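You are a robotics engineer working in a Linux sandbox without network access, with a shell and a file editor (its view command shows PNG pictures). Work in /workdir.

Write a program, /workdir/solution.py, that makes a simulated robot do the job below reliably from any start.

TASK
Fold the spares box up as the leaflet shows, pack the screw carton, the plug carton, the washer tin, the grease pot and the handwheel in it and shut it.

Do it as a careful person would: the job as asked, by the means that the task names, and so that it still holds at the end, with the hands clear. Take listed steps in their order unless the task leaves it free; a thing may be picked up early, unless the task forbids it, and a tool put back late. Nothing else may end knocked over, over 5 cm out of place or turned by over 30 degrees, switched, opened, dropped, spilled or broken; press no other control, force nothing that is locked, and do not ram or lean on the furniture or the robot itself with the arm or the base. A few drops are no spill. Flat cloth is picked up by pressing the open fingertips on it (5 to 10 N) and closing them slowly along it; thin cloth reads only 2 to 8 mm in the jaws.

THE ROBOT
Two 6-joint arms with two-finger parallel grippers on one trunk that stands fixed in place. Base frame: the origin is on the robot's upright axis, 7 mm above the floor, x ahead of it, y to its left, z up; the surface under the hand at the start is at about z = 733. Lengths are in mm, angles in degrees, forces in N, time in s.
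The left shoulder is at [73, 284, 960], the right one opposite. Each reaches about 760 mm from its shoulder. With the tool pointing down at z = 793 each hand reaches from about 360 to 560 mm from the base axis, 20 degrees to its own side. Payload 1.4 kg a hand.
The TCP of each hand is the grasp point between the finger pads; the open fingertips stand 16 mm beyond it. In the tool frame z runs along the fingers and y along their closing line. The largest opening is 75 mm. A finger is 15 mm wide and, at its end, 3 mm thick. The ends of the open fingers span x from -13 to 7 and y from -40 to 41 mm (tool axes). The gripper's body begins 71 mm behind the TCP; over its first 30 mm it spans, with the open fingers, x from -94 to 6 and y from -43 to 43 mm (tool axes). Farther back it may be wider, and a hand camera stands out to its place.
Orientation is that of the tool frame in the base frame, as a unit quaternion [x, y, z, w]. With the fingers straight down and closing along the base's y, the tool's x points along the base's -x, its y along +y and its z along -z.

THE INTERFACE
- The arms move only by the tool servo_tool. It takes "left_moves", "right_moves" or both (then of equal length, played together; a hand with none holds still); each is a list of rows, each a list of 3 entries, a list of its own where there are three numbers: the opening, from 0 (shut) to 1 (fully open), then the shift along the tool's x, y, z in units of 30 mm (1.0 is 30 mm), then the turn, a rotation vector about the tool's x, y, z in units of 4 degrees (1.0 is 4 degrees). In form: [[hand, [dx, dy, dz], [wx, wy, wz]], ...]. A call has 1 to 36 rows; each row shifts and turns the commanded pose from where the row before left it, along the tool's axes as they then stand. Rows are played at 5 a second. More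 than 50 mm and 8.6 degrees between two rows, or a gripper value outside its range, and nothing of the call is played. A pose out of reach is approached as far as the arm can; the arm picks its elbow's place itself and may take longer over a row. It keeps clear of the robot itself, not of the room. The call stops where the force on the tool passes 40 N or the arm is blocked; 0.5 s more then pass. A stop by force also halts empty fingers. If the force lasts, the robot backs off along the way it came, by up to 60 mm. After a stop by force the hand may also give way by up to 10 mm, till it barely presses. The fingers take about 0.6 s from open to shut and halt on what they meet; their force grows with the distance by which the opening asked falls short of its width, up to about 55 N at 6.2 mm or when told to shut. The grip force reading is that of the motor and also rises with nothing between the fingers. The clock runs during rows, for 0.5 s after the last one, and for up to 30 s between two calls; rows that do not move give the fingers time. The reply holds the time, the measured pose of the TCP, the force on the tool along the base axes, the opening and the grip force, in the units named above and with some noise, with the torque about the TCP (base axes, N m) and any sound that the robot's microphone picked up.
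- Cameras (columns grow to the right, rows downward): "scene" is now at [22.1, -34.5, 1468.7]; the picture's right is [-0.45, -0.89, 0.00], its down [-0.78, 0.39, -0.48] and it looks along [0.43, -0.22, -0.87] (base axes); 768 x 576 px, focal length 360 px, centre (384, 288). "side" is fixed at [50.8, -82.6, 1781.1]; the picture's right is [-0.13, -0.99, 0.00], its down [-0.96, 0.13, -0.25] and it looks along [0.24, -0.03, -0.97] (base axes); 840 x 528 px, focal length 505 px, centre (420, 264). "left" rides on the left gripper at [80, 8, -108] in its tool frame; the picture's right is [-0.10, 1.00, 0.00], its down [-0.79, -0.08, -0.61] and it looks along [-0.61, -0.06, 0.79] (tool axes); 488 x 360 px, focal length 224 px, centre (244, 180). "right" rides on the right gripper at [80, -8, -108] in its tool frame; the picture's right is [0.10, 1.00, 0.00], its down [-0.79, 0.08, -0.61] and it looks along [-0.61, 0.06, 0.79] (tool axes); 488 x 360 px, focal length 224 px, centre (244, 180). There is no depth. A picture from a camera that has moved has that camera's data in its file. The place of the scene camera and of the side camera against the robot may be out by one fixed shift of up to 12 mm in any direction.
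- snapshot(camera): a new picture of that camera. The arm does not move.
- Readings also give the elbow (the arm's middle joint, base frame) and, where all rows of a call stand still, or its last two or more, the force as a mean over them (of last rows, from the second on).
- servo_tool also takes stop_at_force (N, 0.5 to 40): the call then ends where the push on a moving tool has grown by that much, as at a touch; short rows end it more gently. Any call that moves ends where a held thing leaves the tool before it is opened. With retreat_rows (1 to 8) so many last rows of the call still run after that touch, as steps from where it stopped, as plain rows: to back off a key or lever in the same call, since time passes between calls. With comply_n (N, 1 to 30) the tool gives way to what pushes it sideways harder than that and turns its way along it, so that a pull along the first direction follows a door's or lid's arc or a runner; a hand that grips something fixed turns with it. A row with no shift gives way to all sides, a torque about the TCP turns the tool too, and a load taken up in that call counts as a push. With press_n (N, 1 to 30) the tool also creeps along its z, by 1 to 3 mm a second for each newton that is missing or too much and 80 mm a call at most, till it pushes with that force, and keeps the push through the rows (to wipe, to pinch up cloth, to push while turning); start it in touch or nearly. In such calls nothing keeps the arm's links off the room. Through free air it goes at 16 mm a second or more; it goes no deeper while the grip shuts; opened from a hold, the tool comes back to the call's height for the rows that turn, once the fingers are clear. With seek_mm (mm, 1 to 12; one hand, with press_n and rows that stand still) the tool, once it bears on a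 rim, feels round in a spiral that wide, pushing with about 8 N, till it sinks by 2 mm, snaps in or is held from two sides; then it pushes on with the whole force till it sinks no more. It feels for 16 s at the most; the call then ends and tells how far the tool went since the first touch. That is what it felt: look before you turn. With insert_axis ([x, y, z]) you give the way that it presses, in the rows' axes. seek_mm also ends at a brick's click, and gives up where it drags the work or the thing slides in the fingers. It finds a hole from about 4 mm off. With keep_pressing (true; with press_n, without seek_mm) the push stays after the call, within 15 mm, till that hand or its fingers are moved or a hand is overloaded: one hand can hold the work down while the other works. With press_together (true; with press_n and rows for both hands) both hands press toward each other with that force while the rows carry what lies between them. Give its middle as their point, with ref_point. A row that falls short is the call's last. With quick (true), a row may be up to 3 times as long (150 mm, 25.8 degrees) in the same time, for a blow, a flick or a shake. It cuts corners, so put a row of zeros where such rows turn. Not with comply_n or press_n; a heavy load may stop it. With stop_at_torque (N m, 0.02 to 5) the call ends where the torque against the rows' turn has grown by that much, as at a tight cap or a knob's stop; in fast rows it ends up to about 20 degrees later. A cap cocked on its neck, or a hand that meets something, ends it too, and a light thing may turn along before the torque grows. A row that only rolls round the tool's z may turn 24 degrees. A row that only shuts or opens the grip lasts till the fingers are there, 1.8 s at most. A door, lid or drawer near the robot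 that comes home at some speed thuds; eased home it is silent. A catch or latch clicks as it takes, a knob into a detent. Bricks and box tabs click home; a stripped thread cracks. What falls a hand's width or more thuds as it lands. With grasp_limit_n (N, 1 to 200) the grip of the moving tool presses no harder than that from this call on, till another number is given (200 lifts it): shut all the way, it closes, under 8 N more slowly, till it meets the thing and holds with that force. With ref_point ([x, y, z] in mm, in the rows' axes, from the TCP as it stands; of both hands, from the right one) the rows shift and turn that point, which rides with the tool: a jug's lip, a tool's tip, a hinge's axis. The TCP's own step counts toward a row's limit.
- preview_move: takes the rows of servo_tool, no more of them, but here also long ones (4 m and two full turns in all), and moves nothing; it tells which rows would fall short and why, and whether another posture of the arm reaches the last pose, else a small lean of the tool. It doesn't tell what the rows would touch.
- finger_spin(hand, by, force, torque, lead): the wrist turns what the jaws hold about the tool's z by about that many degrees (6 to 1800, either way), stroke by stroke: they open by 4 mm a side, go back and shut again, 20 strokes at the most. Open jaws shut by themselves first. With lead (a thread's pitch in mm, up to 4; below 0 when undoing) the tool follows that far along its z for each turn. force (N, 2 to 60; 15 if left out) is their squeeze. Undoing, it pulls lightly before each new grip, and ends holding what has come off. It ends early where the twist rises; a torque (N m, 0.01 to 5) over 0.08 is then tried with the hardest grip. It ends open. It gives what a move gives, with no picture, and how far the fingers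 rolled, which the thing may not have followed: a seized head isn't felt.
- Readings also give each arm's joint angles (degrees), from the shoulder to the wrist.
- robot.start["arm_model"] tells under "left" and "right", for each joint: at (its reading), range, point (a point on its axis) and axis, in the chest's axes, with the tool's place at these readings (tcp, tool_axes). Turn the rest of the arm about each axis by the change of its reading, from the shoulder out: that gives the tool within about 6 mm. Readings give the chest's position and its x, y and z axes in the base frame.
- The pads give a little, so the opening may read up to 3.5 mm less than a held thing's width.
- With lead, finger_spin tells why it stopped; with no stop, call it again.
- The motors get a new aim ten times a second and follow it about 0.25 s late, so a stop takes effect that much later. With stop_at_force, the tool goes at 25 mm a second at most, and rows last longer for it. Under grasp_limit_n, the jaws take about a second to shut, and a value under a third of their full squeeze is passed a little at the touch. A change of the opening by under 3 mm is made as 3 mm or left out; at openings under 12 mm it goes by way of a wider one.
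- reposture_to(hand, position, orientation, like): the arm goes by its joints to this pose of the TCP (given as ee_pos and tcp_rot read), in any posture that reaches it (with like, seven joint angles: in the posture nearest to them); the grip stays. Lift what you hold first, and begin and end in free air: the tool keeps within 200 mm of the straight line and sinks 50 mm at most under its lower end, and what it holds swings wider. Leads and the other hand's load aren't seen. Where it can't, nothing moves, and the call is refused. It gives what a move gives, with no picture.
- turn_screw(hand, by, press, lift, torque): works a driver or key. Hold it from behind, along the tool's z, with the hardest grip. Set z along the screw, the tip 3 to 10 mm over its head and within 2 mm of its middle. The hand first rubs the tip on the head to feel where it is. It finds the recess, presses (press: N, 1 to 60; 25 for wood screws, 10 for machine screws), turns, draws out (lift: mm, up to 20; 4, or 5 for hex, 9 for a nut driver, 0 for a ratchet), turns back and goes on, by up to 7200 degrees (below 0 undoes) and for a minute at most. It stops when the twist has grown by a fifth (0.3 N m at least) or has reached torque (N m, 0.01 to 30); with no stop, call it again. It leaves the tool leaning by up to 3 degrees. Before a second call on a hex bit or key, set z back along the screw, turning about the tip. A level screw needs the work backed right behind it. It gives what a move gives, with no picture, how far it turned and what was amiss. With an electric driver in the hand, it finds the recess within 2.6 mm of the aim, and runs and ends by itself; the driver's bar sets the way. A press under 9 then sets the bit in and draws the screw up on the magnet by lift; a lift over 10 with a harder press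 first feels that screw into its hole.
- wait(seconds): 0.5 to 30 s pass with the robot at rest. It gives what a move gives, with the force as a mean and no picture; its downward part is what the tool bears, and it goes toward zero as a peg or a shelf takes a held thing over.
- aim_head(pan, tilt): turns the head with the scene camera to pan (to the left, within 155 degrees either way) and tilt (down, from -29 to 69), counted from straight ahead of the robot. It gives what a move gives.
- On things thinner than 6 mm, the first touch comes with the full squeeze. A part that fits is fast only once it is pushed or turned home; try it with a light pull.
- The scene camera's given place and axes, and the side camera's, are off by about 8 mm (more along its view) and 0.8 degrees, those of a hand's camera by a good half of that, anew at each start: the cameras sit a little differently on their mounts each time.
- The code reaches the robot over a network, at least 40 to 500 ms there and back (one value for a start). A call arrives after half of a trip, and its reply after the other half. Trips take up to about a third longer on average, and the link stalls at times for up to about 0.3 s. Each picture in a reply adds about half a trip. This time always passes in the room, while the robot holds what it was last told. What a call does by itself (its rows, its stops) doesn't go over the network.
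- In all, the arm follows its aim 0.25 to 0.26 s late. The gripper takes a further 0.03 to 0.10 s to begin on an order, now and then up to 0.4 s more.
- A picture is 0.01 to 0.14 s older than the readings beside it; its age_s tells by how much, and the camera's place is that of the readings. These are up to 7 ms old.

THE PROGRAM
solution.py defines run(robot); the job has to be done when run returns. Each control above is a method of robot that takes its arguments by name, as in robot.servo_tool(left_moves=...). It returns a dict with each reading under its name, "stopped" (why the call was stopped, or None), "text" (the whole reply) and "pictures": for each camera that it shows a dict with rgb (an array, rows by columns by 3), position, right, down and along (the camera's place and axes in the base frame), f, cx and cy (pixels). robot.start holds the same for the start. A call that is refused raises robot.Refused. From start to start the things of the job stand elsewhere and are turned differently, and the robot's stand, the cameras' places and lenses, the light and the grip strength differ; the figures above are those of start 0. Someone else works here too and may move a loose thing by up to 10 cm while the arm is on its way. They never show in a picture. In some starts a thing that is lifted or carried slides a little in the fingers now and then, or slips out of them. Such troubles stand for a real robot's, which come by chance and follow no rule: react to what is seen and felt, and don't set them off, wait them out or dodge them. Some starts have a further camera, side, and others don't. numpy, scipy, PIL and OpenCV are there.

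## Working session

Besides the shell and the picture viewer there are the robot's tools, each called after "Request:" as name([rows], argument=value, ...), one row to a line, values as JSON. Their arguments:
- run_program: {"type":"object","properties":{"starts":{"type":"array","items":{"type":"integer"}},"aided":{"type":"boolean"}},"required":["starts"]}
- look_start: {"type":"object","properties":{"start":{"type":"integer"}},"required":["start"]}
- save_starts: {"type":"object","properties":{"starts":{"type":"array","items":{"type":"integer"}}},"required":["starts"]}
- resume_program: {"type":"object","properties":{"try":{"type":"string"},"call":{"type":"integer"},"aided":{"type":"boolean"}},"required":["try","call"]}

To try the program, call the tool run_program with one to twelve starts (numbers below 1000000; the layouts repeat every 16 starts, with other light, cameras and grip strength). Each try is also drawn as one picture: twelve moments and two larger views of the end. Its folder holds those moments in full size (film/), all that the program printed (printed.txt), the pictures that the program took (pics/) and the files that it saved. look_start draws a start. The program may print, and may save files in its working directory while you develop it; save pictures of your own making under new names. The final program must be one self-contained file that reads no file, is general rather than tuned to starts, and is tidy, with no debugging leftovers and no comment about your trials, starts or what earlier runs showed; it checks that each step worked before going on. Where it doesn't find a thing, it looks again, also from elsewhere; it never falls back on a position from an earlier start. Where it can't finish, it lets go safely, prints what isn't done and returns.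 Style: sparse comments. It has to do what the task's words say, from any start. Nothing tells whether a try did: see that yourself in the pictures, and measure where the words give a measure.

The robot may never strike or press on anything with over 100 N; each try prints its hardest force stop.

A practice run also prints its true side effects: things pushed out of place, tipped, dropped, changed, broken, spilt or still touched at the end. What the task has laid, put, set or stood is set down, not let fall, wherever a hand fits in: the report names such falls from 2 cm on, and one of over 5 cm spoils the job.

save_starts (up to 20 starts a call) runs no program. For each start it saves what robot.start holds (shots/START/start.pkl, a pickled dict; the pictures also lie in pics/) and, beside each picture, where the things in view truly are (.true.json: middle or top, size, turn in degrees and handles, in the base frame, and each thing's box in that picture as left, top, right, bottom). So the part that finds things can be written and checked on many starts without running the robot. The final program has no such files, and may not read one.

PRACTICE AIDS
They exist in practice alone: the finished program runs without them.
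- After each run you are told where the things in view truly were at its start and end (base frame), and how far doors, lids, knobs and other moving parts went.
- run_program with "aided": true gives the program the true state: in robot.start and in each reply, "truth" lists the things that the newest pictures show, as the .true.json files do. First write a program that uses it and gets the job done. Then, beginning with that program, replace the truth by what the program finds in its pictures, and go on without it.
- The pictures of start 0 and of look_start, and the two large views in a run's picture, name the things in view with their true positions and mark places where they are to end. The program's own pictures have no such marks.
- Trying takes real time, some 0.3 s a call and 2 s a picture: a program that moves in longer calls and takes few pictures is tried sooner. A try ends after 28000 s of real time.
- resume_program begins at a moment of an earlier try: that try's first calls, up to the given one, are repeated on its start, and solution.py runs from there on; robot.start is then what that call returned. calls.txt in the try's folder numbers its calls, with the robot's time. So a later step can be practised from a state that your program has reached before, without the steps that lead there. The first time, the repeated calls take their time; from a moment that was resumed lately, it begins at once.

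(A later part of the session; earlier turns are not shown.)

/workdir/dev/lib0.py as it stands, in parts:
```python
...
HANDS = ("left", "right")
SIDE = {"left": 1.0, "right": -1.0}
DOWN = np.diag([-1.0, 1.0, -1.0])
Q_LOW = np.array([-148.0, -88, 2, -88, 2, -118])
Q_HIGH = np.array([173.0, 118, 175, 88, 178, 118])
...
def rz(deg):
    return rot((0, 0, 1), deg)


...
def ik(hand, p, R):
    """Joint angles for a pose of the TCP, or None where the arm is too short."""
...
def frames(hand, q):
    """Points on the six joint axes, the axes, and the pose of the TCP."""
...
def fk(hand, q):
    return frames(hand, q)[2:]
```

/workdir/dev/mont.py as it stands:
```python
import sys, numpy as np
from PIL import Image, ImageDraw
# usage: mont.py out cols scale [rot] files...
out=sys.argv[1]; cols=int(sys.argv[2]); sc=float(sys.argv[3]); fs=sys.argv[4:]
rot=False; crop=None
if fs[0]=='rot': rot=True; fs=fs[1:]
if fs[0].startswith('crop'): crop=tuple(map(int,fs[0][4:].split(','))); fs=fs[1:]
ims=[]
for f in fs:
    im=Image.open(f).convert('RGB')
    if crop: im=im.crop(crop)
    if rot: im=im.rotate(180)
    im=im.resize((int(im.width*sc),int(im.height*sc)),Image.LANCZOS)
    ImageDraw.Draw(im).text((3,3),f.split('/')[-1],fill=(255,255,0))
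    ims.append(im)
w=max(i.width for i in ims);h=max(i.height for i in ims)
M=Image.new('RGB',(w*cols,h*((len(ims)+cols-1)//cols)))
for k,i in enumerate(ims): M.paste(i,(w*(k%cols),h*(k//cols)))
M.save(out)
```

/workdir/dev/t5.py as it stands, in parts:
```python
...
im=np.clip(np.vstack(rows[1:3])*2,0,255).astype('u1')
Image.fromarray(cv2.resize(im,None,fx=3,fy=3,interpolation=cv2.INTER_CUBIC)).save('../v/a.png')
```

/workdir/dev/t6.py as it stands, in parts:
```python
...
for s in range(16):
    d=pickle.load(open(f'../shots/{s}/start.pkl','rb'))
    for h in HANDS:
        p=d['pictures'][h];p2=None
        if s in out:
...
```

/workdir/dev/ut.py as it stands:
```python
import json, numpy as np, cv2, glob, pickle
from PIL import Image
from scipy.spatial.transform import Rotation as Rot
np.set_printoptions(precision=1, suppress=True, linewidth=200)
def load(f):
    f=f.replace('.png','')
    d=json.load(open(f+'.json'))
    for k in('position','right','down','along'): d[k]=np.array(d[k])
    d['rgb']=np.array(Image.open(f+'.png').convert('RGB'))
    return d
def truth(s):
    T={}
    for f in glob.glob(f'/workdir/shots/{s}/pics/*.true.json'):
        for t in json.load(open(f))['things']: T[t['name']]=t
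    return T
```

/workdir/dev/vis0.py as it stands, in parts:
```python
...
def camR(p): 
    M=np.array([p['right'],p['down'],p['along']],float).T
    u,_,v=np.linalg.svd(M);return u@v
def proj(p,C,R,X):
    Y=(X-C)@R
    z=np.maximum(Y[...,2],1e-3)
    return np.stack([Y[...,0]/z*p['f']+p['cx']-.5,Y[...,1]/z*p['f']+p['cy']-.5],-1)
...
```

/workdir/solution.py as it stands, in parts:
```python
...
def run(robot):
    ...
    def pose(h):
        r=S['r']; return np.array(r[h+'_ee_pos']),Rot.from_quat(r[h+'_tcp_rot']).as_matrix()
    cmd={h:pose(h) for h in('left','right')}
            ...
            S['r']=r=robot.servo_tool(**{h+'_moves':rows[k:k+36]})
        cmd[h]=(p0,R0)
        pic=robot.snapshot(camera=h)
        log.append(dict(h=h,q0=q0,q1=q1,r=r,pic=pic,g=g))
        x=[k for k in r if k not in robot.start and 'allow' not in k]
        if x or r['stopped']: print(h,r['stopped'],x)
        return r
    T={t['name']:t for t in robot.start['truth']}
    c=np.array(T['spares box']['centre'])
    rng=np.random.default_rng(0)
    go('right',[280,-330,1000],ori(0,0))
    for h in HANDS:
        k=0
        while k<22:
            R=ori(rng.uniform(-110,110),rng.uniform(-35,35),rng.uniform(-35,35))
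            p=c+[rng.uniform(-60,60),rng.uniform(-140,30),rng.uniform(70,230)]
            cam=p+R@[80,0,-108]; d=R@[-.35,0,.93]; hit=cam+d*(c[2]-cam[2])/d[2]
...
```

```bash
cd /workdir/dev; cat > rig0.py <<'EOF'

import pickle
LAG = np.array([0.28, 0.68, 0.5, 0.45, 0.45, 0.43])
TIP = np.array([0.0, 0.0, 16.0])
JOINTS = [0, 1, 3, 4, 5, 6]


class Arm:
    def __init__(self, name, reply):
        self.name = name
        self.dq = np.zeros(6)
        self.shift = np.zeros(3)
        self.lead = np.zeros(6)
        self.read(reply)
        self.width = self.opening
        self.rebase()

    def read(self, reply):
        n = self.name
        self.raw = np.array(reply[n + "_ee_pos"]), Rot.from_quat(reply[n + "_tcp_rot"]).as_matrix()
        self.q = ik(n, *self.raw)
        self.opening = reply[n + "_opening"]
        self.force = np.array(reply.get(n + "_mean force", reply[n + "_ft_force"]))

    def rebase(self):
        self.aim = self.q.copy()
        self.lead = np.zeros(6)

    def true(self, q):
        p, R = fk(self.name, q + self.dq)
        return p + self.shift, R

    def joints(self, p, R):
        q = ik(self.name, p - self.shift, R)
        if q is None: raise RuntimeError(f'{self.name} out of reach {p}')
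        q = q - self.dq
        if (q < Q_LOW + 1).any() or (q > Q_HIGH - 1).any(): raise RuntimeError(f'{self.name} joint limit {p} {q}')
        return q


class W:
    """A waypoint: the tool's point `at` comes to `p` with orientation R."""
    def __init__(self, p, R, width=None, speed=120.0, at=TIP, joint=False, hold=0):
        self.p, self.R, self.width, self.speed, self.at, self.joint, self.hold = np.array(p, float), R, width, speed, np.array(at, float), joint, hold


class Rig:
    def __init__(self, robot):
        self.robot = robot
        self.reply = robot.start if 't' in robot.start else robot.wait(seconds=0.5)
        self.arms = {h: Arm(h, self.reply) for h in HANDS}
        self.T = {}

    def track(self, arm, path):
        q, width, out = arm.aim, arm.width, []
        for w in path:
            p0, R0 = arm.true(q)
            p0 = p0 + R0 @ w.at
            turn = Rot.from_matrix(R0.T @ w.R).as_rotvec()
            goal = arm.joints(w.p - w.R @ w.at, w.R)
            w1 = width if w.width is None else w.width
            n = int(max(np.linalg.norm(w.p - p0) / (w.speed / 5), np.degrees(np.linalg.norm(turn)) / 6.5, np.abs(goal - q).max() / 6.5)) + 1
            for t in np.arange(1, n + 1) / n:
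                if w.joint:
                    qt = q + (goal - q) * t
                else:
                    R = R0 @ Rot.from_rotvec(turn * t).as_matrix()
                    qt = arm.joints(p0 + (w.p - p0) * t - R @ w.at, R)
                out.append((qt, w1))
            out += [out[-1]] * w.hold
            q, width = goal, w1
        return out

    def move(self, left=None, right=None, **options):
        paths = {h: [p] if isinstance(p, W) else p for h, p in zip(HANDS, (left, right)) if p}
        tracks = {h: self.track(self.arms[h], p) for h, p in paths.items()}
        n = max(map(len, tracks.values()))
        rows = {h: [] for h in tracks}
        for k in range(n):
            steps = {}
            for h, t in tracks.items():
                arm = self.arms[h]
                q, arm.width = t[min(k, len(t) - 1)]
                lead = np.clip(arm.lead + 2.0 * (q - arm.aim), -LAG, LAG)
                steps[h] = (arm.aim + arm.lead, q + lead)
                arm.aim, arm.lead = q, lead
            for parts in range(1, 30):
                new = {}
                for h, (a, b) in steps.items():
                    poses = [fk(h, a + (b - a) * i / parts) for i in range(parts + 1)]
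                    new[h] = [[min(self.arms[h].width / 75.0, 1.0), (A.T @ (q - p) / 30).tolist(), (Rot.from_matrix(A.T @ B).as_rotvec(degrees=True) / 4).tolist()]
                              for (p, A), (q, B) in zip(poses, poses[1:])]
                if all(np.linalg.norm(r[1]) < 1.6 and np.linalg.norm(r[2]) < 2.1 for v in new.values() for r in v):
                    break
            for h in new:
                rows[h] += new[h]
        n = max(map(len, rows.values()))
        for k in range(0, n, 36):
            r = self.reply = self.robot.servo_tool(**{h + "_moves": v[k:k + 36] for h, v in rows.items()}, **options)
            for arm in self.arms.values():
                arm.read(r)
            odd = {k: r[k] for k in r if not k.startswith(('left_', 'right_', 'chest', 'head')) and k not in ('t', 'text', 'truth', 'pictures', 'stopped') and 'allow' not in k}
            if odd or r['stopped']: print('   !', r['stopped'], odd)
            if r["stopped"] or any('out of reach' in k for k in r):
                for h in rows:
                    self.arms[h].rebase()
                return False
        return True

    # practice only
    def look(self, *cams, tag=''):
        seen = {}
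        for c in cams or ('scene', 'side'):
            r = self.robot.snapshot(camera=c)
            for t in r.get('truth', []): seen[t['name'].replace('spares box ', '')] = t
        self.T.update(seen)
        b = self.T.get('spares box')
        if b:
            self.c = np.array(b['centre']); self.c[2] = 733.0
            self.yaw = b['yaw']; self.B = rz(b['yaw'])
        print('LOOK', tag, (b['centre'], b['yaw'], b['tilt']) if 'spares box' in seen else '', {''.join(w[0] for w in k.split()) if ' ' in k else k: round(t['now']) for k, t in sorted(seen.items()) if 'now' in t and abs(t['now']) > .5})

    def P(self, x, y, z): return self.c + self.B @ np.array([x, y, z], float)

    def say(self, h, tag='', at=TIP):
        a = self.arms[h]; p, R = a.true(a.q); p2, R2 = a.true(a.aim)
        print(f"{self.reply['t']:.1f}", tag, h, 'at', self.B.T @ (p + R @ at - self.c), 'aim', self.B.T @ (p2 + R2 @ at - self.c), 'F', self.B.T @ a.force, 'dq', a.q - a.aim - a.lead, 'w', a.opening)

    def cal0(self):
        self.arms['left'].dq = np.array([0.18, 0.16, -0.25, 0.14, 0.34, 1.56]); self.arms['left'].shift = np.array([2.35, 5.85, -2.16])
        self.arms['right'].dq = np.array([-0.1, 0.4, 0.72, 0.77, -1.66, 1.11]); self.arms['right'].shift = np.array([13.06, -1.78, 0.94])

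    def O(self, yaw=0, tx=0, ty=0):
        """Tool down with yaw (camera toward box -x at 0); the fingers then point tx, ty degrees toward box +x, +y."""
        v = np.radians([ty, -tx, 0.0])
        return self.B @ Rot.from_rotvec(v).as_matrix() @ rz(yaw) @ DOWN
EOF
cat > e1.py <<'EOF'
def run(robot):
    g=Rig(robot); g.cal0(); robot.aim_head(pan=0,tilt=62); g.look(); P,O=g.P,g.O
    # right holds, left lifts the left side
    g.move(left=W(P(-165,60,150),O(-90,35,0),75,joint=True))
    g.move(right=[W(P(-50,-50,80),O(90,0,20),0,joint=True),W(P(-50,-50,20),O(90,0,20),hold=2)])
    for z in (10,5,0,-5,-10,-15):
        g.move(right=W(P(-50,-50,z),O(90,0,20),speed=30,hold=2)); g.say('right')
    g.look('right')
    R=O(-90,35,0); s=np.sign(-R[2,1]); at=[0,38*s,16]
    g.move(left=W(P(-165,30,20),R,at=at,hold=2)); g.say('left',at=at)
    for z in (8,3,-2,-5):
        g.move(left=W(P(-165,30,z),R,at=at,speed=30,hold=2)); g.say('left',at=at)
    g.look('left','right','scene')
    for x,z in ((-158,-2),(-152,-2),(-146,-1),(-140,3),(-138,10),(-135,20),(-125,30),(-110,35),(-100,36)):
        g.move(left=W(P(x,30,z),R,at=at,speed=30,hold=2)); g.say('left',at=at); g.look('left','scene')
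    g.say('right')
    g.move(left=W(P(-160,30,40),R,at=at,speed=60,hold=2));g.look('left','scene','side')
    robot.wait(seconds=10);g.look('left','scene','side')
EOF
cat > dry.py <<'EOF'
import sys,pickle,numpy as np
sys.path.insert(0,'/workdir'); sys.dont_write_bytecode=True
import solution as S
from ut import truth
class Fake:
    class Refused(Exception): pass
    def __init__(s,n):
        s.start=pickle.load(open(f'/workdir/shots/{n}/start.pkl','rb')); s.r={k:v for k,v in s.start.items() if k!='arm_model'}; s.r['truth']=list(truth(n).values())
    def servo_tool(s,**k):
        for h in S.HANDS:
            p=np.array(s.r[h+'_ee_pos']);R=S.Rot.from_quat(s.r[h+'_tcp_rot']).as_matrix()
            for g,d,w in k.get(h+'_moves',[]): p=p+R@np.array(d)*30;R=R@S.Rot.from_rotvec(np.radians(w)*4).as_matrix()
            s.r[h+'_ee_pos']=p;s.r[h+'_tcp_rot']=S.Rot.from_matrix(R).as_quat()
        return s.r
    def __getattr__(s,n): return lambda **k:s.r
import io,contextlib
with contextlib.redirect_stdout(io.StringIO()): S.run(Fake(int(sys.argv[1]) if len(sys.argv)>1 else 0))
print('dry ok')
EOF
cat lib0.py rig0.py e1.py > ../solution.py; python3 dry.py 2>&1 | tail -4
```

```text
dry ok
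```

Request:
run_program(starts=[0], aided=true)

```text
start 0: the program ran to its end; ended at 50 s after 55 calls; force stops 0; side effects: spares is still touched; picture: runs/005_start0/film.png
truly, at the start (base frame, mm): spares box middle [368.0, -37.0, 734.0], turned -4.0 degrees; screw carton middle [322.0, -375.0, 744.0], turned 122.0 degrees; spares box inside top [368.0, -36.0, 736.0], turned -4.0 degrees; plug carton middle [238.0, -275.0, 744.0], turned -54.0 degrees; washer tin middle [456.0, -385.0, 743.0], turned 40.0 degrees; grease pot middle [239.0, -363.0, 745.0], turned 86.0 degrees; handwheel middle [570.0, -415.0, 745.0], turned -75.0 degrees; spares box left side middle [242.0, -28.0, 734.0], turned to 0.0 degrees (shut 90.0, open 0.0); spares box left back ear middle [251.0, 88.0, 734.0], turned to 0.0 degrees (shut 90.0, open 0.0); spares box left front ear middle [233.0, -145.0, 734.0], turned to -0.0 degrees (shut 90.0, open 0.0); spares box back wall middle [377.0, 79.0, 734.0], turned to -0.0 degrees (shut 90.0, open 0.0); spares box front wall middle [359.0, -153.0, 734.0], turned to -0.0 degrees (shut 90.0, open 0.0); spares box inner wall middle [355.0, -208.0, 734.0], turned to 0.0 degrees (shut 90.0, open 0.0); spares box wall top middle [357.0, -181.0, 734.0], turned to -0.0 degrees (shut 90.0, open 0.0); spares box left lid wing middle [269.0, 201.0, 734.0], turned to 0.0 degrees (shut 90.0, open 0.0); spares box right side middle [494.0, -47.0, 734.0], turned to 0.0 degrees (shut 90.0, open 0.0)
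truly, at the end (base frame, mm): spares box middle [368.0, -37.0, 734.0], turned -4.0 degrees; screw carton middle [322.0, -375.0, 744.0], turned 122.0 degrees; spares box inside top [368.0, -35.0, 736.0], turned -4.0 degrees; plug carton middle [238.0, -275.0, 744.0], turned -54.0 degrees; washer tin middle [456.0, -385.0, 743.0], turned 40.0 degrees; grease pot middle [239.0, -363.0, 745.0], turned 86.0 degrees; handwheel middle [570.0, -415.0, 745.0], turned -75.0 degrees; spares box front wall middle [359.0, -153.0, 734.0], turned to 0.0 degrees (shut 90.0, open 0.0); spares box left front ear middle [233.0, -144.0, 734.0], turned to 0.0 degrees (shut 90.0, open 0.0); spares box left side middle [242.0, -27.0, 734.0], turned to 0.0 degrees (shut 90.0, open 0.0); spares box wall top middle [357.0, -181.0, 734.0], turned to -0.0 degrees (shut 90.0, open 0.0); spares box inner wall middle [355.0, -208.0, 734.0], turned to -0.0 degrees (shut 90.0, open 0.0); spares box left back ear middle [251.0, 88.0, 734.0], turned to 0.0 degrees (shut 90.0, open 0.0); spares box back wall middle [377.0, 79.0, 734.0], turned to 0.0 degrees (shut 90.0, open 0.0); spares box right front ear middle [485.0, -164.0, 734.0], turned to 0.0 degrees (shut 90.0, open 0.0); spares box right side middle [494.0, -47.0, 734.0], turned to -0.0 degrees (shut 90.0, open 0.0)
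truly, parts that move: spares box left side turns from 90 (shut) to 0 (open) degrees: 0 at the start, 0 to 0 on the way, 0 at the end; spares box left back ear turns from 90 (shut) to 0 (open) degrees: 0 at the start, 0 to 0 on the way, 0 at the end; spares box left front ear turns from 90 (shut) to 0 (open) degrees: -0 at the start, -0 to -0 on the way, 0 at the end; spares box back wall turns from 90 (shut) to 0 (open) degrees: -0 at the start, -0 to -0 on the way, 0 at the end; spares box front wall turns from 90 (shut) to 0 (open) degrees: -0 at the start, -0 to -0 on the way, 0 at the end; spares box inner wall turns from 90 (shut) to 0 (open) degrees: 0 at the start, 0 to 0 on the way, -0 at the end; spares box wall top turns from 90 (shut) to 0 (open) degrees: -0 at the start, -0 to -0 on the way, -0 at the end; spares box left lid wing turns from 90 (shut) to 0 (open) degrees: 0 at the start, 0 to 0 on the way, 0 at the end
s the arm can': "row 1 (row 1: the arm would meet the robot's body; short by 12.0 mm and 1.0 degrees)"}
27.5  left at [-190.6   54.3  114.1] aim [-190.6   54.3  114.1] F [-1.3 -0.5  0.8] dq [0. 0. 0. 0. 0. 0.] w 74.9
LOOK  ([368.0, -37.0, 734.0], -4.0, 0) {}
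   ! None {'left hand out of reach, approached as far as the arm can': "row 1 (row 1: the arm would meet the robot's body; short by 11.0 mm and 1.0 degrees)"}
28.9  left at [-190.6   54.3  114.1] aim [-190.6   54.3  114.1] F [-0.1 -0.6  0.4] dq [0. 0. 0. 0. 0. 0.] w 74.9
LOOK  ([368.0, -37.0, 734.0], -4.0, 0) {}
   ! None {'left hand out of reach, approached as far as the arm can': "row 1 (row 1: the arm would meet the robot's body; short by 12.0 mm and 1.0 degrees)"}
30.4  left at [-190.6   54.3  114.1] aim [-190.6   54.3  114.1] F [-0.7 -0.6  0.3] dq [0. 0. 0. 0. 0. 0.] w 74.9
LOOK  ([368.0, -37.0, 734.0], -4.0, 0) {}
   ! None {'left hand out of reach, approached as far as the arm can': "row 1 (row 1: the arm would meet the robot's body; short by 10.0 mm and 1.0 degrees)"}
31.8  left at [-190.6   54.3  114.1] aim [-190.6   54.3  114.1] F [-1.5 -0.9  1.8] dq [0. 0. 0. 0. 0. 0.] w 74.9
LOOK  ([368.0, -37.0, 734.0], -4.0, 0) {}
   ! None {'left hand out of reach, approached as far as the arm can': "row 1 (row 1: the arm would meet the robot's body; short by 9.0 mm and 1.0 degrees)"}
33.2  left at [-190.6   54.3  114.1] aim [-190.6   54.3  114.1] F [-0.1 -1.2  0.7] dq [0. 0. 0. 0. 0. 0.] w 74.9
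LOOK  ([368.0, -37.0, 734.0], -4.0, 0) {}
   ! None {'left hand out of reach, approached as far as the arm can': "row 1 (row 1: the arm would meet the robot's body; short by 10.0 mm and 1.0 degrees)"}
34.6  left at [-190.6   54.3  114.1] aim [-190.6   54.3  114.1] F [-1.2 -0.7  1.3] dq [0. 0. 0. 0. 0. 0.] w 74.9
LOOK  ([368.0, -37.0, 734.0], -4.0, 0) {}
   ! None {'left hand out of reach, approached as far as the arm can': "row 1 (row 1: the arm would meet the robot's body; short by 9.0 mm and 1.0 degrees)"}
36.0  left at [-190.6   54.3  114.1] aim [-190.6   54.3  114.1] F [-0.5 -0.9  1.1] dq [0. 0. 0. 0. 0. 0.] w 74.9
LOOK  ([368.0, -37.0, 734.0], -4.0, 0) {}
36.0  right at [-53.2 -50.5   1.9] aim [-50. -50. -15.] F [-4.3 -4.5 20.3] dq [ 0.  -4.3 -0.5  4.4  0.4  0.3] w 0.0
   ! None {'left hand out of reach, approached as far as the arm can': "row 1 (row 1: the arm would meet the robot's body; short by 17.0 mm and 1.0 degrees)"}
LOOK  ([368.0, -37.0, 734.0], -4.0, 0) {}
LOOK  ([368.0, -37.0, 734.0], -4.0, 0) {}
```

```bash
cd /workdir; R=$(ls -d runs/* | tail -1); cat $R/printed.txt; python3 dev/mont.py v/a.png 4 1 crop200,130,600,430 $(ls $R/pics/*_scene.png | tail -12 | sed -n '1p;4,7p;9,11p')
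```

```text
LOOK  ([368.0, -37.0, 734.0], -4.0, 0) {}
11.9  right at [-53.1 -51.5   8.6] aim [-50. -50.  10.] F [-0.2 -0.2  1.5] dq [-0.1 -0.7  0.   0.3  0.3  0.1] w 0.0
13.2  right at [-52.8 -50.9   3.8] aim [-50. -50.   5.] F [-0.5 -0.   1.6] dq [-0.1 -0.7 -0.2  0.4  0.3  0.2] w 0.0
14.4  right at [-53.1 -50.6   3.4] aim [-50. -50.   0.] F [-1.2 -2.   5.5] dq [-0.  -1.6 -0.3  1.4  0.3  0.2] w 0.0
15.7  right at [-53.1 -51.    2.8] aim [-50. -50.  -5.] F [-1.7 -2.8  9.8] dq [-0.1 -2.5 -0.3  2.4  0.3  0.1] w 0.0
17.0  right at [-53.4 -50.6   2.4] aim [-50. -50. -10.] F [-2.8 -4.3 15.5] dq [ 0.  -3.4 -0.4  3.4  0.4  0.2] w 0.0
18.3  right at [-53.3 -50.8   2. ] aim [-50. -50. -15.] F [-4.2 -5.8 22.8] dq [ 0.  -4.2 -0.6  4.5  0.4  0.3] w 0.0
LOOK  ([368.0, -37.0, 734.0], -4.0, 0) {}
   ! None {'left hand out of reach, approached as far as the arm can': "row 1 (row 1: the arm would meet the robot's body; short by 9.0 mm and 0.0 degrees)"}
19.4  left at [-190.6   54.3  114.1] aim [-190.6   54.3  114.1] F [-0.1 -0.6  0.5] dq [0. 0. 0. 0. 0. 0.] w 74.9
   ! None {'left hand out of reach, approached as far as the arm can': "row 1 (row 1: the arm would meet the robot's body; short by 11.0 mm and 1.0 degrees)"}
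20.3  left at [-190.6   54.3  114.1] aim [-190.6   54.3  114.1] F [-0.6 -0.   0.8] dq [0. 0. 0. 0. 0. 0.] w 74.9
   ! None {'left hand out of reach, approached as far as the arm can': "row 1 (row 1: the arm would meet the robot's body; short by 11.0 mm and 1.0 degrees)"}
21.2  left at [-190.6   54.3  114.1] aim [-190.6   54.3  114.1] F [-0.8  0.5  1.2] dq [0. 0. 0. 0. 0. 0.] w 74.9
   ! None {'left hand out of reach, approached as far as the arm can': "row 1 (row 1: the arm would meet the robot's body; short by 10.0 mm and 1.0 degrees)"}
22.1  left at [-190.6   54.3  114.1] aim [-190.6   54.3  114.1] F [-0.  -1.2  1.5] dq [0. 0. 0. 0. 0. 0.] w 74.9
   ! None {'left hand out of reach, approached as far as the arm can': "row 1 (row 1: the arm would meet the robot's body; short by 12.0 mm and 1.0 degrees)"}
23.0  left at [-190.6   54.3  114.1] aim [-190.6   54.3  114.1] F [-1.5 -0.5  1.3] dq [0. 0. 0. 0. 0. 0.] w 74.9
LOOK  ([368.0, -37.0, 734.0], -4.0, 0) {}
   ! None {'left hand out of reach, approached as far as the arm can': "row 1 (row 1: the arm would meet the robot's body; short by 11.0 mm and 1.0 degrees)"}
24.7  left at [-190.6   54.3  114.1] aim [-190.6   54.3  114.1] F [-0.1 -0.7  0.5] dq [0. 0. 0. 0. 0. 0.] w 74.9
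LOOK  ([368.0, -37.0, 734.0], -4.0, 0) {}
   ! None {'left hand out of reach, approached as far as the arm can': "row 1 (row 1: the arm would meet the robot's body; short by 11.0 mm and 1.0 degrees)"}
26.1  left at [-190.6   54.3  114.1] aim [-190.6   54.3  114.1] F [-0.5  0.9  1. ] dq [0. 0. 0. 0. 0. 0.] w 74.9
LOOK  ([368.0, -37.0, 734.0], -4.0, 0) {}
   ! None {'left hand out of reach, approached as far as the arm can': "row 1 (row 1: the arm would meet the robot's body; short by 12.0 mm and 1.0 degrees)"}
27.5  left at [-190.6   54.3  114.1] aim [-190.6   54.3  114.1] F [-1.3 -0.5  0.8] dq [0. 0. 0. 0. 0. 0.] w 74.9
LOOK  ([368.0, -37.0, 734.0], -4.0, 0) {}
   ! None {'left hand out of reach, approached as far as the arm can': "row 1 (row 1: the arm would meet the robot's body; short by 11.0 mm and 1.0 degrees)"}
28.9  left at [-190.6   54.3  114.1] aim [-190.6   54.3  114.1] F [-0.1 -0.6  0.4] dq [0. 0. 0. 0. 0. 0.] w 74.9
LOOK  ([368.0, -37.0, 734.0], -4.0, 0) {}
   ! None {'left hand out of reach, approached as far as the arm can': "row 1 (row 1: the arm would meet the robot's body; short by 12.0 mm and 1.0 degrees)"}
30.4  left at [-190.6   54.3  114.1] aim [-190.6   54.3  114.1] F [-0.7 -0.6  0.3] dq [0. 0. 0. 0. 0. 0.] w 74.9
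LOOK  ([368.0, -37.0, 734.0], -4.0, 0) {}
   ! None {'left hand out of reach, approached as far as the arm can': "row 1 (row 1: the arm would meet the robot's body; short by 10.0 mm and 1.0 degrees)"}
31.8  left at [-190.6   54.3  114.1] aim [-190.6   54.3  114.1] F [-1.5 -0.9  1.8] dq [0. 0. 0. 0. 0. 0.] w 74.9
LOOK  ([368.0, -37.0, 734.0], -4.0, 0) {}
   ! None {'left hand out of reach, approached as far as the arm can': "row 1 (row 1: the arm would meet the robot's body; short by 9.0 mm and 1.0 degrees)"}
33.2  left at [-190.6   54.3  114.1] aim [-190.6   54.3  114.1] F [-0.1 -1.2  0.7] dq [0. 0. 0. 0. 0. 0.] w 74.9
LOOK  ([368.0, -37.0, 734.0], -4.0, 0) {}
   ! None {'left hand out of reach, approached as far as the arm can': "row 1 (row 1: the arm would meet the robot's body; short by 10.0 mm and 1.0 degrees)"}
34.6  left at [-190.6   54.3  114.1] aim [-190.6   54.3  114.1] F [-1.2 -0.7  1.3] dq [0. 0. 0. 0. 0. 0.] w 74.9
LOOK  ([368.0, -37.0, 734.0], -4.0, 0) {}
   ! None {'left hand out of reach, approached as far as the arm can': "row 1 (row 1: the arm would meet the robot's body; short by 9.0 mm and 1.0 degrees)"}
36.0  left at [-190.6   54.3  114.1] aim [-190.6   54.3  114.1] F [-0.5 -0.9  1.1] dq [0. 0. 0. 0. 0. 0.] w 74.9
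LOOK  ([368.0, -37.0, 734.0], -4.0, 0) {}
36.0  right at [-53.2 -50.5   1.9] aim [-50. -50. -15.] F [-4.3 -4.5 20.3] dq [ 0.  -4.3 -0.5  4.4  0.4  0.3] w 0.0
   ! None {'left hand out of reach, approached as far as the arm can': "row 1 (row 1: the arm would meet the robot's body; short by 17.0 mm and 1.0 degrees)"}
LOOK  ([368.0, -37.0, 734.0], -4.0, 0) {}
LOOK  ([368.0, -37.0, 734.0], -4.0, 0) {}
```

View /workdir/v/a.png

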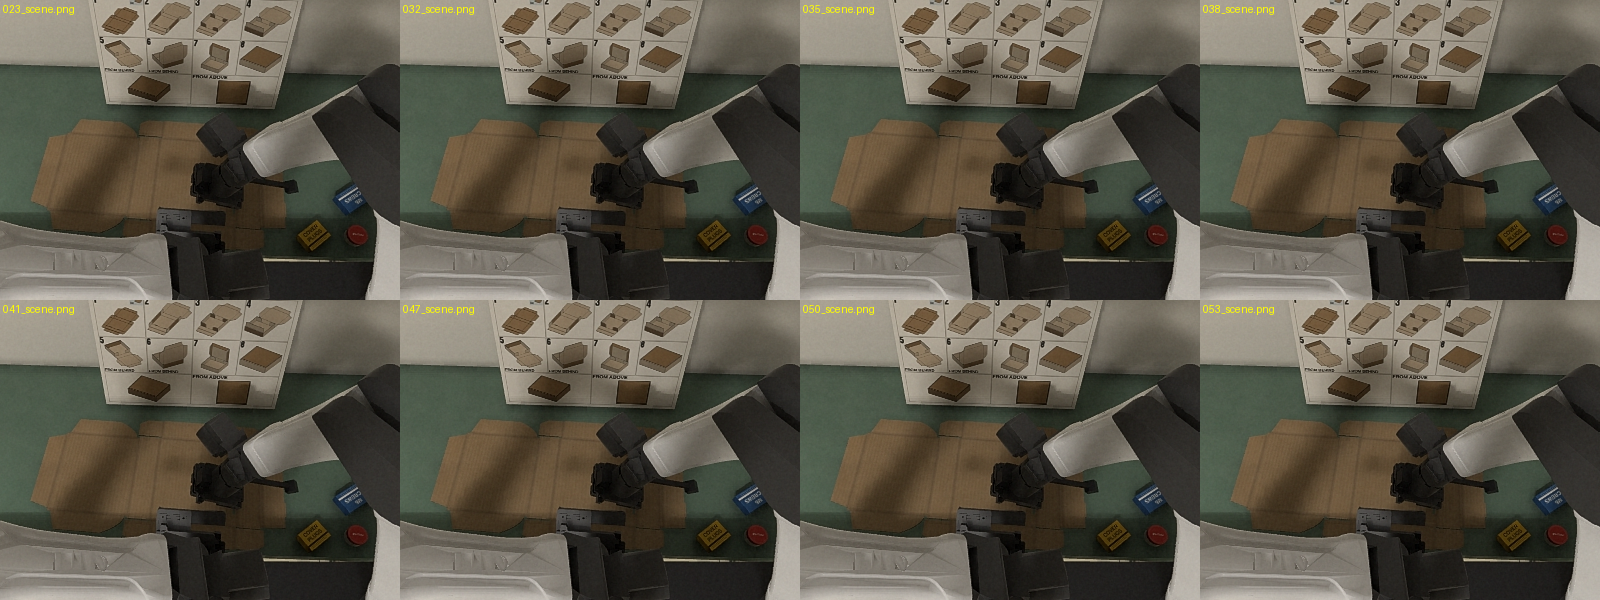

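```bash
cd /workdir/dev; cat > t9.py <<'EOF'
from ut import *; from vis0 import *
from lib0 import *
ims=[]
for s in range(16):
    d=pickle.load(open(f'../shots/{s}/start.pkl','rb'));p=d['pictures']['scene'];T=truth(s);b=T['spares box'];z=b['foot_top_z'][0]
    k=3.5
    ys,xs=np.meshgrid(np.arange(800,-700,-k),np.arange(1000,-400,-k))
    u=proj(p,p['position'],camR(p),np.stack([xs,ys,0*xs+z],-1)).astype('f4')
    im=np.clip(cv2.remap(p['rgb'],u[...,0],u[...,1],cv2.INTER_LINEAR)*1.3,0,255).astype('u1')
    P=np.array(list(HALF)+[(-x,y) for x,y in HALF[-2:0:-1]],float)@rz(b['yaw'])[:2,:2].T+b['centre'][:2]
    px=lambda P:np.c_[(800-P[:,1])/k,(1000-P[:,0])/k].astype('i4')
    cv2.polylines(im,[px(P)],True,(255,255,0))
    for x in range(-200,1000,200):
        for y in range(-600,800,200): cv2.circle(im,tuple(px(np.array([[x,y]]))[0].tolist()),3 if x==y==0 else 1,(255,0,0))
    cv2.putText(im,str(s),(5,20),0,.7,(255,255,0),2)
    ims.append(im)
Image.fromarray(np.vstack([np.hstack(ims[i:i+4]) for i in range(0,16,4)])).save('../v/a.png')
def ray(p,uv): return p['position'],camR(p)@np.array([(uv[0]-p['cx'])/p['f'],(uv[1]-p['cy'])/p['f'],1])
def at(p,uv,z): C,d=ray(p,uv);return C+d*(z-C[2])/d[2]
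for z in (880,893):
  print(z)
  p=load('../shots/4/pics/000_scene');print([at(p,uv,z) for uv in[(124,507),(636,489),(300,357),(500,351)]])
  p=load('../shots/2/pics/000_side');print([at(p,uv,z) for uv in[(739,241),(634,323)]])
  p=load('../shots/0/pics/000_side');print([at(p,uv,z) for uv in[(134,365),(632,440)]])
EOF
python3 t9.py
```

```text
880
[array([-62.4, 407.6, 880. ]), array([ -69.2, -401.9,  880. ]), array([162.8, 150.8, 880. ]), array([ 159.9, -228.9,  880. ])]
[array([-50. , 424.4, 880. ]), array([182.1, 425.3, 880. ])]
[array([161.3, 408.3, 880. ]), array([ -74.3, -427.9,  880. ])]
893
[array([-60.5, 398.5, 893. ]), array([ -67.1, -393. ,  893. ]), array([159.7, 147.4, 893. ]), array([ 156.9, -223.9,  893. ])]
[array([-44.1, 422.6, 893. ]), array([185.6, 423.5, 893. ])]
[array([159.7, 401.2, 893. ]), array([ -72.5, -422.9,  893. ])]
```

View /workdir/v/a.png

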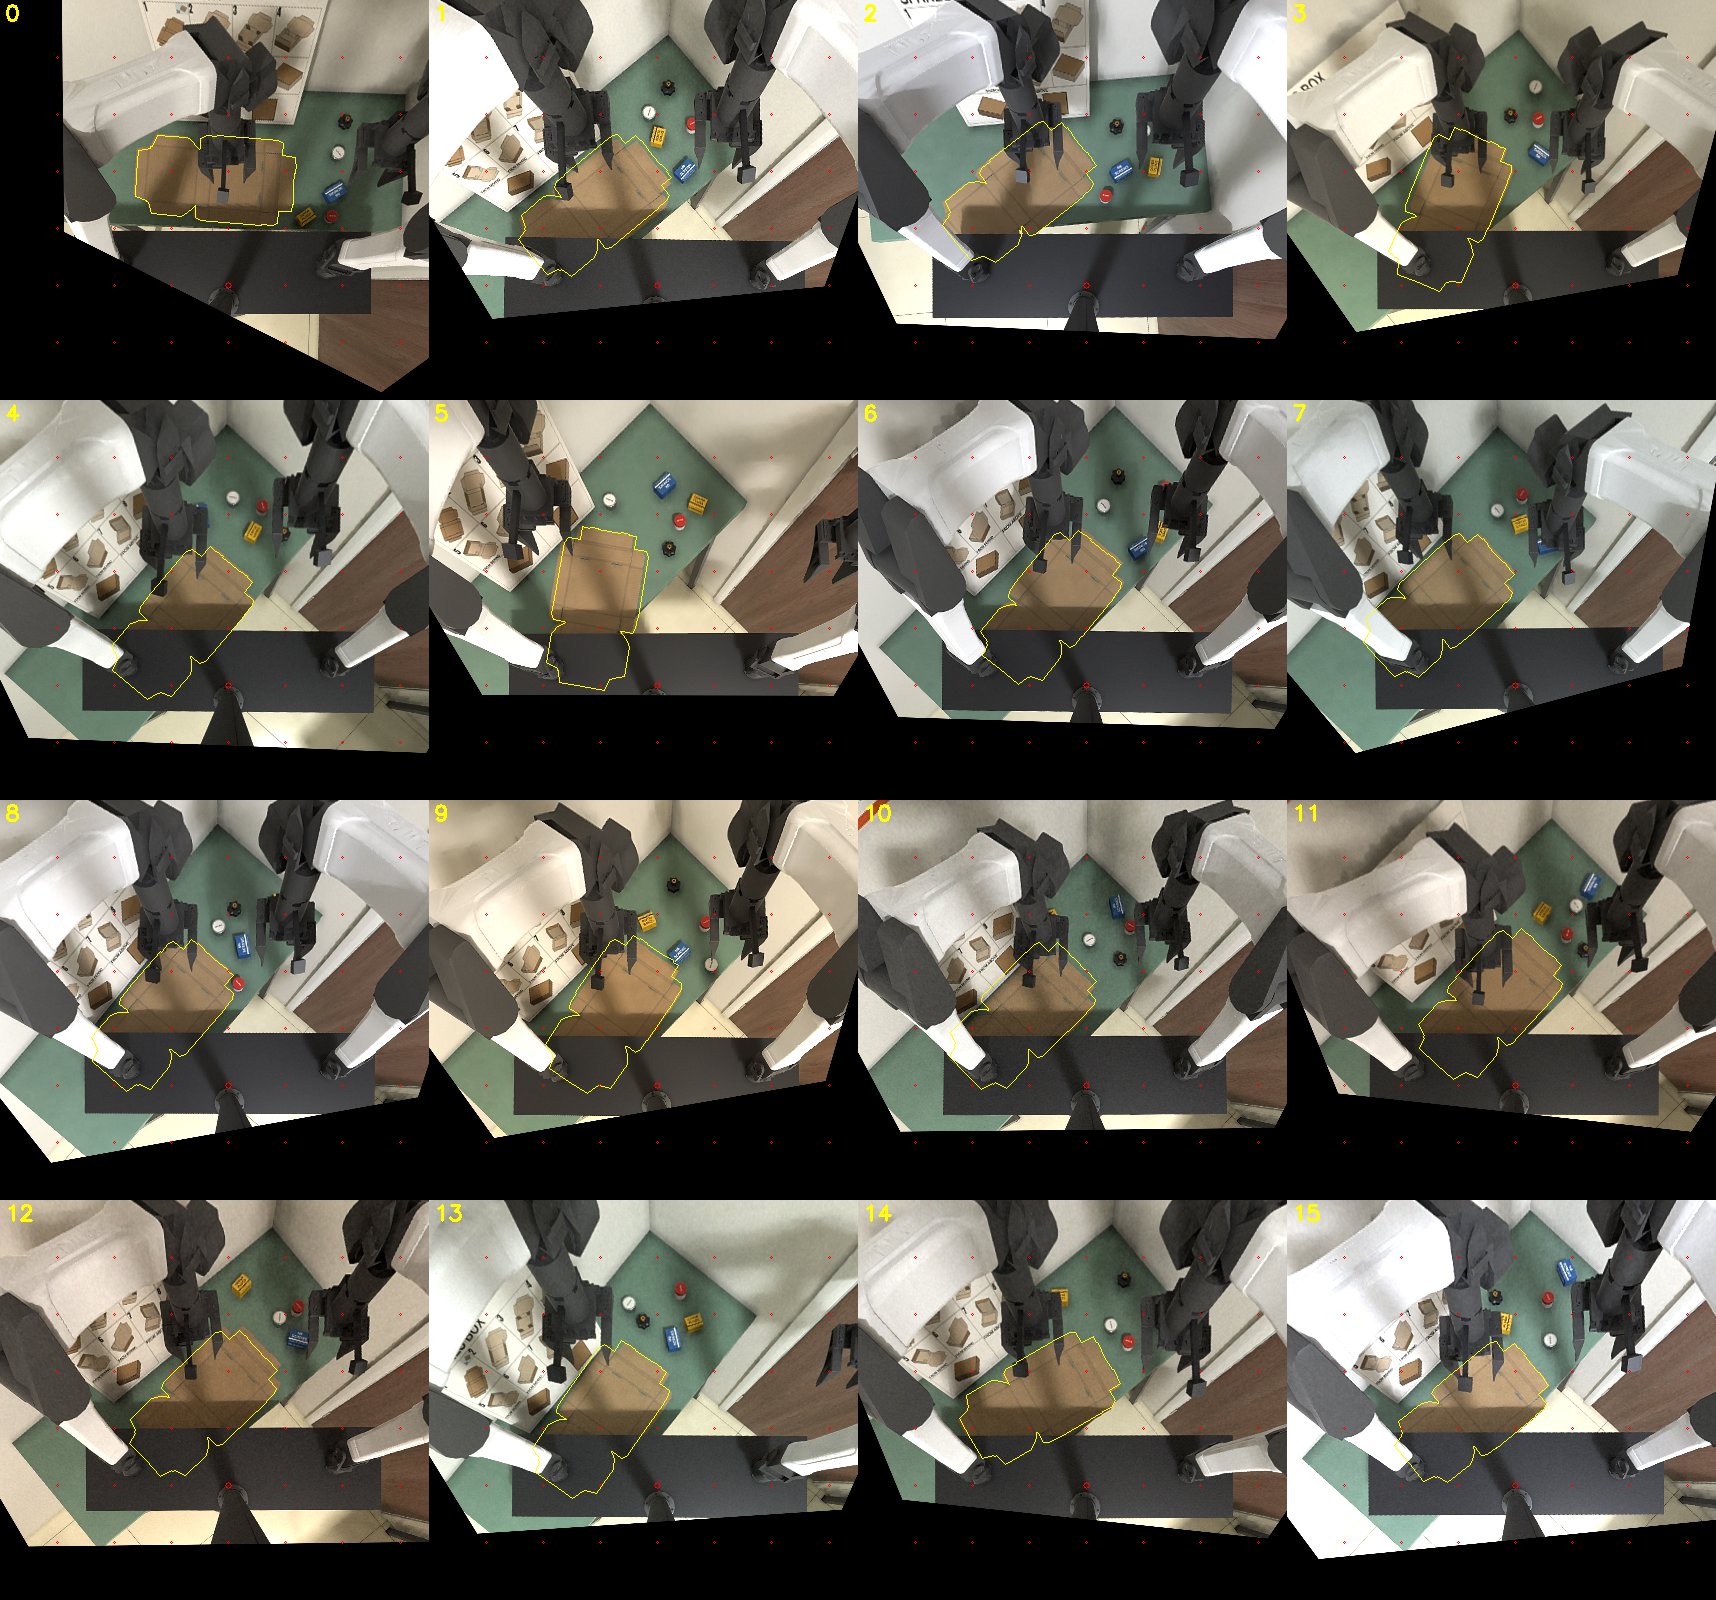

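```bash
cd /workdir/dev; cat >> lib0.py <<'EOF'


def hand_balls(hand, width):
    """Balls (x, y, z, radius) in the tool frame that cover the fingers, the gripper and its camera."""
    g = width / 2
    finger = [(1, 1.5, 11, 5), (0, 3, 0, 6), (-11, 3, 0, 6), (-2, 5, -16, 8), (-20, 5, -16, 8),
              (-4, 8, -34, 10), (-30, 8, -34, 10), (-7, 12, -55, 15), (-35, 12, -55, 15), (-60, 12, -58, 14), (-82, 12, -62, 14)]
    balls = [(x, s * (g + y), z, r) for x, y, z, r in finger for s in (1, -1)]
    balls += [(x, y, -84, 18) for x in (-8, -44, -80) for y in (-32, 0, 32)]
    y = 8 * SIDE[hand]
    balls += [(-44, 0, -115, 34), (-44, 0, -150, 34), (10, y, -116, 12), (45, y, -116, 12), (88, y, -118, 21)]
    return np.array(balls, float)


def arm_balls(hand, q, width):
    points, axes, p, R = frames(hand, q)
    balls = hand_balls(hand, width)
    balls[:, :3] = p + balls[:, :3] @ R.T
    up = SIDE[hand] * axes[4]
    more = [(*(points[4] + up * d), 36) for d in (25, 62)] + [(*(points[3] + axes[3] * d), 36) for d in (-12, 12)]
    more += [(*(points[3] + (points[2] - points[3]) * t), 34 + 12 * t) for t in np.linspace(0.15, 1, 7)]
    more += [(*(points[2] + (points[1] - points[2]) * t), 42) for t in (0.15, 0.3, 0.45, 0.6)]
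    return np.vstack([balls, more])


def box_gap(balls, low, high):
    d = np.maximum(np.asarray(low) - balls[:, :3], balls[:, :3] - high)
    return (np.linalg.norm(np.maximum(d, 0), axis=1) + np.minimum(d.max(1), 0) - balls[:, 3]).min()


def plate_gap(balls):
    return min(box_gap(balls, (-65, -405, 860), (162, 405, 895)), box_gap(balls, (-70, -45, 0), (45, 45, 1500)))


def ball_gap(a, b):
    return (np.linalg.norm(a[:, None, :3] - b[None, :, :3], axis=2) - a[:, None, 3] - b[None, :, 3]).min()
EOF
python3 - <<'EOF'
s=open('rig0.py').read()
s=s.replace("""            for parts in range(1, 30):""","""            bl = {h: arm_balls(h, a.aim, a.width) for h, a in self.arms.items()}
            gaps = np.minimum(gaps, [plate_gap(bl['left']), plate_gap(bl['right']), ball_gap(*bl.values())])
            for parts in range(1, 30):""")
s=s.replace("""        for k in range(n):
            steps""","""        gaps = np.full(3, 999.)
        for k in range(n):
            steps""")
s=s.replace("""        n = max(map(len, rows.values()))
""","""        n = max(map(len, rows.values()))
        if gaps.min() < 15: import sys; print('   gaps', gaps, file=sys.stderr if hasattr(self.robot, 'fake') and self.robot.fake is True else sys.stdout)
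""")
s=s.replace("""                return False
""","""                if not options: raise RuntimeError('stopped')
                return False
""")
s=s.replace("hasattr(self.robot, 'fake') and self.robot.fake is True","type(self.robot).__name__=='Fake'")
open('rig0.py','w').write(s)
EOF
cat > e1.py <<'EOF'
def run(robot):
    g=Rig(robot); g.cal0(); robot.aim_head(pan=0,tilt=62); g.look(); P,O=g.P,g.O
    import sys
    R=O(-90,35,0); at=np.array([0,38*np.sign(-R[2,1]),16]); print(plate_gap(arm_balls('left',g.arms['left'].joints(P(-190.6,54.3,114.1)-R@at,R),75)),file=sys.stderr)
    H=O(-70,10,-25)
    g.move(left=[W(P(-30,70,60),H,0,joint=True),W(P(-30,70,10),H),W(P(-30,70,-9),H,speed=30)]); g.say('left')
    R=O(0,0,15)
    g.move(right=[W(P(163,-50,80),R,0,joint=True),W(P(163,-50,10),R),W(P(163,-50,-2),R,speed=30,hold=1)]); g.say('right'); g.look('right')
    def go(x,z,look=True):
        g.move(right=W(P(x,-50,z),R,speed=40,hold=1)); g.say('right')
        if look: g.look('right','scene')
    go(150,-2,0);go(140,-2,0);go(128,-2)
    for x,z in ((128,10),(125,25),(115,36),(95,36)): go(x,z)
    go(165,40); robot.wait(seconds=10);g.look('scene','side')
    for x,z in((80,32),(65,25),(60,15)):
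        go(165,15,0);go(135,20,0);go(100,32,0);go(x,z);go(110,55,0);go(165,55)
    robot.wait(seconds=30);g.look('scene','side')
EOF
cat lib0.py rig0.py e1.py > ../solution.py; python3 dry.py 2>&1 | tail -4
cat > show.sh <<'EOF'
cd /workdir; R=$(ls -d runs/* | tail -1); echo $R; cat $R/printed.txt
EOF
```

```text
-19.255906147971587
dry ok
```

Request:
run_program(starts=[0], aided=true)

```text
start 0: the program crashed; ended at 12 s after 5 calls; force stops 1, the hardest at 106 N; side effects: spares is still touched; pk leaflet is still touched; picture: runs/006_start0/film.png
truly, at the start (base frame, mm): spares box middle [368.0, -37.0, 734.0], turned -4.0 degrees; screw carton middle [322.0, -375.0, 744.0], turned 122.0 degrees; spares box inside top [368.0, -36.0, 736.0], turned -4.0 degrees; plug carton middle [238.0, -275.0, 744.0], turned -54.0 degrees; washer tin middle [456.0, -385.0, 743.0], turned 40.0 degrees; grease pot middle [239.0, -363.0, 745.0], turned 86.0 degrees; handwheel middle [570.0, -415.0, 745.0], turned -75.0 degrees; spares box left side middle [242.0, -28.0, 734.0], turned to 0.0 degrees (shut 90.0, open 0.0); spares box left back ear middle [251.0, 88.0, 734.0], turned to 0.0 degrees (shut 90.0, open 0.0); spares box left front ear middle [233.0, -145.0, 734.0], turned to -0.0 degrees (shut 90.0, open 0.0); spares box back wall middle [377.0, 79.0, 734.0], turned to -0.0 degrees (shut 90.0, open 0.0); spares box front wall middle [359.0, -153.0, 734.0], turned to -0.0 degrees (shut 90.0, open 0.0); spares box inner wall middle [355.0, -208.0, 734.0], turned to 0.0 degrees (shut 90.0, open 0.0); spares box wall top middle [357.0, -181.0, 734.0], turned to -0.0 degrees (shut 90.0, open 0.0); spares box left lid wing middle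 [269.0, 201.0, 734.0], turned to 0.0 degrees (shut 90.0, open 0.0); spares box right side middle [494.0, -47.0, 734.0], turned to 0.0 degrees (shut 90.0, open 0.0)
truly, at the end (base frame, mm): spares box middle [368.0, -38.0, 734.0], turned -4.0 degrees; screw carton middle [322.0, -375.0, 744.0], turned 122.0 degrees; spares box inside top [368.0, -36.0, 736.0], turned -4.0 degrees; plug carton middle [238.0, -275.0, 744.0], turned -54.0 degrees; washer tin middle [456.0, -385.0, 743.0], turned 40.0 degrees; grease pot middle [239.0, -363.0, 745.0], turned 86.0 degrees; handwheel middle [570.0, -415.0, 745.0], turned -75.0 degrees; spares box back wall middle [377.0, 78.0, 734.0], turned to 0.0 degrees (shut 90.0, open 0.0); spares box right side middle [494.0, -47.0, 734.0], turned to 0.0 degrees (shut 90.0, open 0.0); spares box right front ear middle [485.0, -164.0, 734.0], turned to -0.0 degrees (shut 90.0, open 0.0); spares box left back ear middle [251.0, 87.0, 734.0], turned to 0.0 degrees (shut 90.0, open 0.0); spares box left side middle [242.0, -28.0, 734.0], turned to 0.0 degrees (shut 90.0, open 0.0); leaflet middle [654.0, -22.0, 886.0], turned -91.0 degrees; spares box lid middle [385.0, 189.0, 734.0], turned to -0.0 degrees (shut 90.0, open 0.0); spares box right back ear middle [502.0, 68.0, 734.0], turned to 0.0 degrees (shut 90.0, open 0.0); spares box front wall middle [359.0, -154.0, 734.0], turned to -0.0 degrees (shut 90.0, open 0.0)
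truly, parts that move: spares box left side turns from 90 (shut) to 0 (open) degrees: 0 at the start, 0 to 0 on the way, 0 at the end; spares box left back ear turns from 90 (shut) to 0 (open) degrees: 0 at the start, 0 to 0 on the way, 0 at the end; spares box left front ear turns from 90 (shut) to 0 (open) degrees: -0 at the start, -0 to -0 on the way, -0 at the end; spares box back wall turns from 90 (shut) to 0 (open) degrees: -0 at the start, -0 to -0 on the way, 0 at the end; spares box front wall turns from 90 (shut) to 0 (open) degrees: -0 at the start, -0 to -0 on the way, -0 at the end; spares box inner wall turns from 90 (shut) to 0 (open) degrees: 0 at the start, 0 to 0 on the way, 0 at the end; spares box wall top turns from 90 (shut) to 0 (open) degrees: -0 at the start, -0 to -0 on the way, -0 at the end; spares box left lid wing turns from 90 (shut) to 0 (open) degrees: 0 at the start, 0 to 0 on the way, 0 at the end
LOOK  ([368.0, -37.0, 734.0], -4.0, 0) {}
-19.255906147971587
6.7  left at [-28.6  70.3   2.5] aim [-30.  70.  -9.] F [-3.7  2.7 11.8] dq [-0.  -2.5 -1.2  3.2  0.1  0.2] w 0.0
   ! stopped in row 21 (right hand): the force on the tool passed its limit at 106 N (the readings are from after the stop); the commanded pose is now the measured one {'the right forearm leant on something, up to 7 N': '', 'stops so far': '1, the hardest at 106 N', 'stopped in row 21 (right hand)': 'the force on the tool passed its limit at 106 N (the readings are from after the stop); the commanded pose is now the measured one'}
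Traceback (most recent call last):
  File "solution.py", line 262, in run
    g.move(right=[W(P(163,-50,80),R,0,joint=True),W(P(163,-50,10),R),W(P(163,-50,-2),R,speed=30,hold=1)]); g.say('right'); g.look('right')
    ~~~~~~^^^^^^^^^^^^^^^^^^^^^^^^^^^^^^^^^^^^^^^^^^^^^^^^^^^^^^^^^^^^^^^^^^^^^^^^^^^^^^^^^^^^^^^^^^^^^^^
  File "solution.py", line 224, in move
    if not options: raise RuntimeError('stopped')
                    ^^^^^^^^^^^^^^^^^^^^^^^^^^^^^
RuntimeError: stopped
```

```bash
cd /workdir; sh dev/show.sh | head -22; R=$(ls -d runs/* | tail -1); python3 dev/mont.py v/a.png 4 .8 $(ls $R/pics/*_right.png | sed -n '2,9p')
```

```text
runs/006_start0
LOOK  ([368.0, -37.0, 734.0], -4.0, 0) {}
-19.255906147971587
6.7  left at [-28.6  70.3   2.5] aim [-30.  70.  -9.] F [-3.7  2.7 11.8] dq [-0.  -2.5 -1.2  3.2  0.1  0.2] w 0.0
   ! stopped in row 21 (right hand): the force on the tool passed its limit at 106 N (the readings are from after the stop); the commanded pose is now the measured one {'the right forearm leant on something, up to 7 N': '', 'stops so far': '1, the hardest at 106 N', 'stopped in row 21 (right hand)': 'the force on the tool passed its limit at 106 N (the readings are from after the stop); the commanded pose is now the measured one'}
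Traceback (most recent call last):
  File "solution.py", line 262, in run
    g.move(right=[W(P(163,-50,80),R,0,joint=True),W(P(163,-50,10),R),W(P(163,-50,-2),R,speed=30,hold=1)]); g.say('right'); g.look('right')
    ~~~~~~^^^^^^^^^^^^^^^^^^^^^^^^^^^^^^^^^^^^^^^^^^^^^^^^^^^^^^^^^^^^^^^^^^^^^^^^^^^^^^^^^^^^^^^^^^^^^^^
  File "solution.py", line 224, in move
    if not options: raise RuntimeError('stopped')
                    ^^^^^^^^^^^^^^^^^^^^^^^^^^^^^
RuntimeError: stoppedTraceback (most recent call last):
  File "/workdir/dev/mont.py", line 6, in <module>
    if fs[0]=='rot': rot=True; fs=fs[1:]
       ~~^^^
IndexError: list index out of range
```

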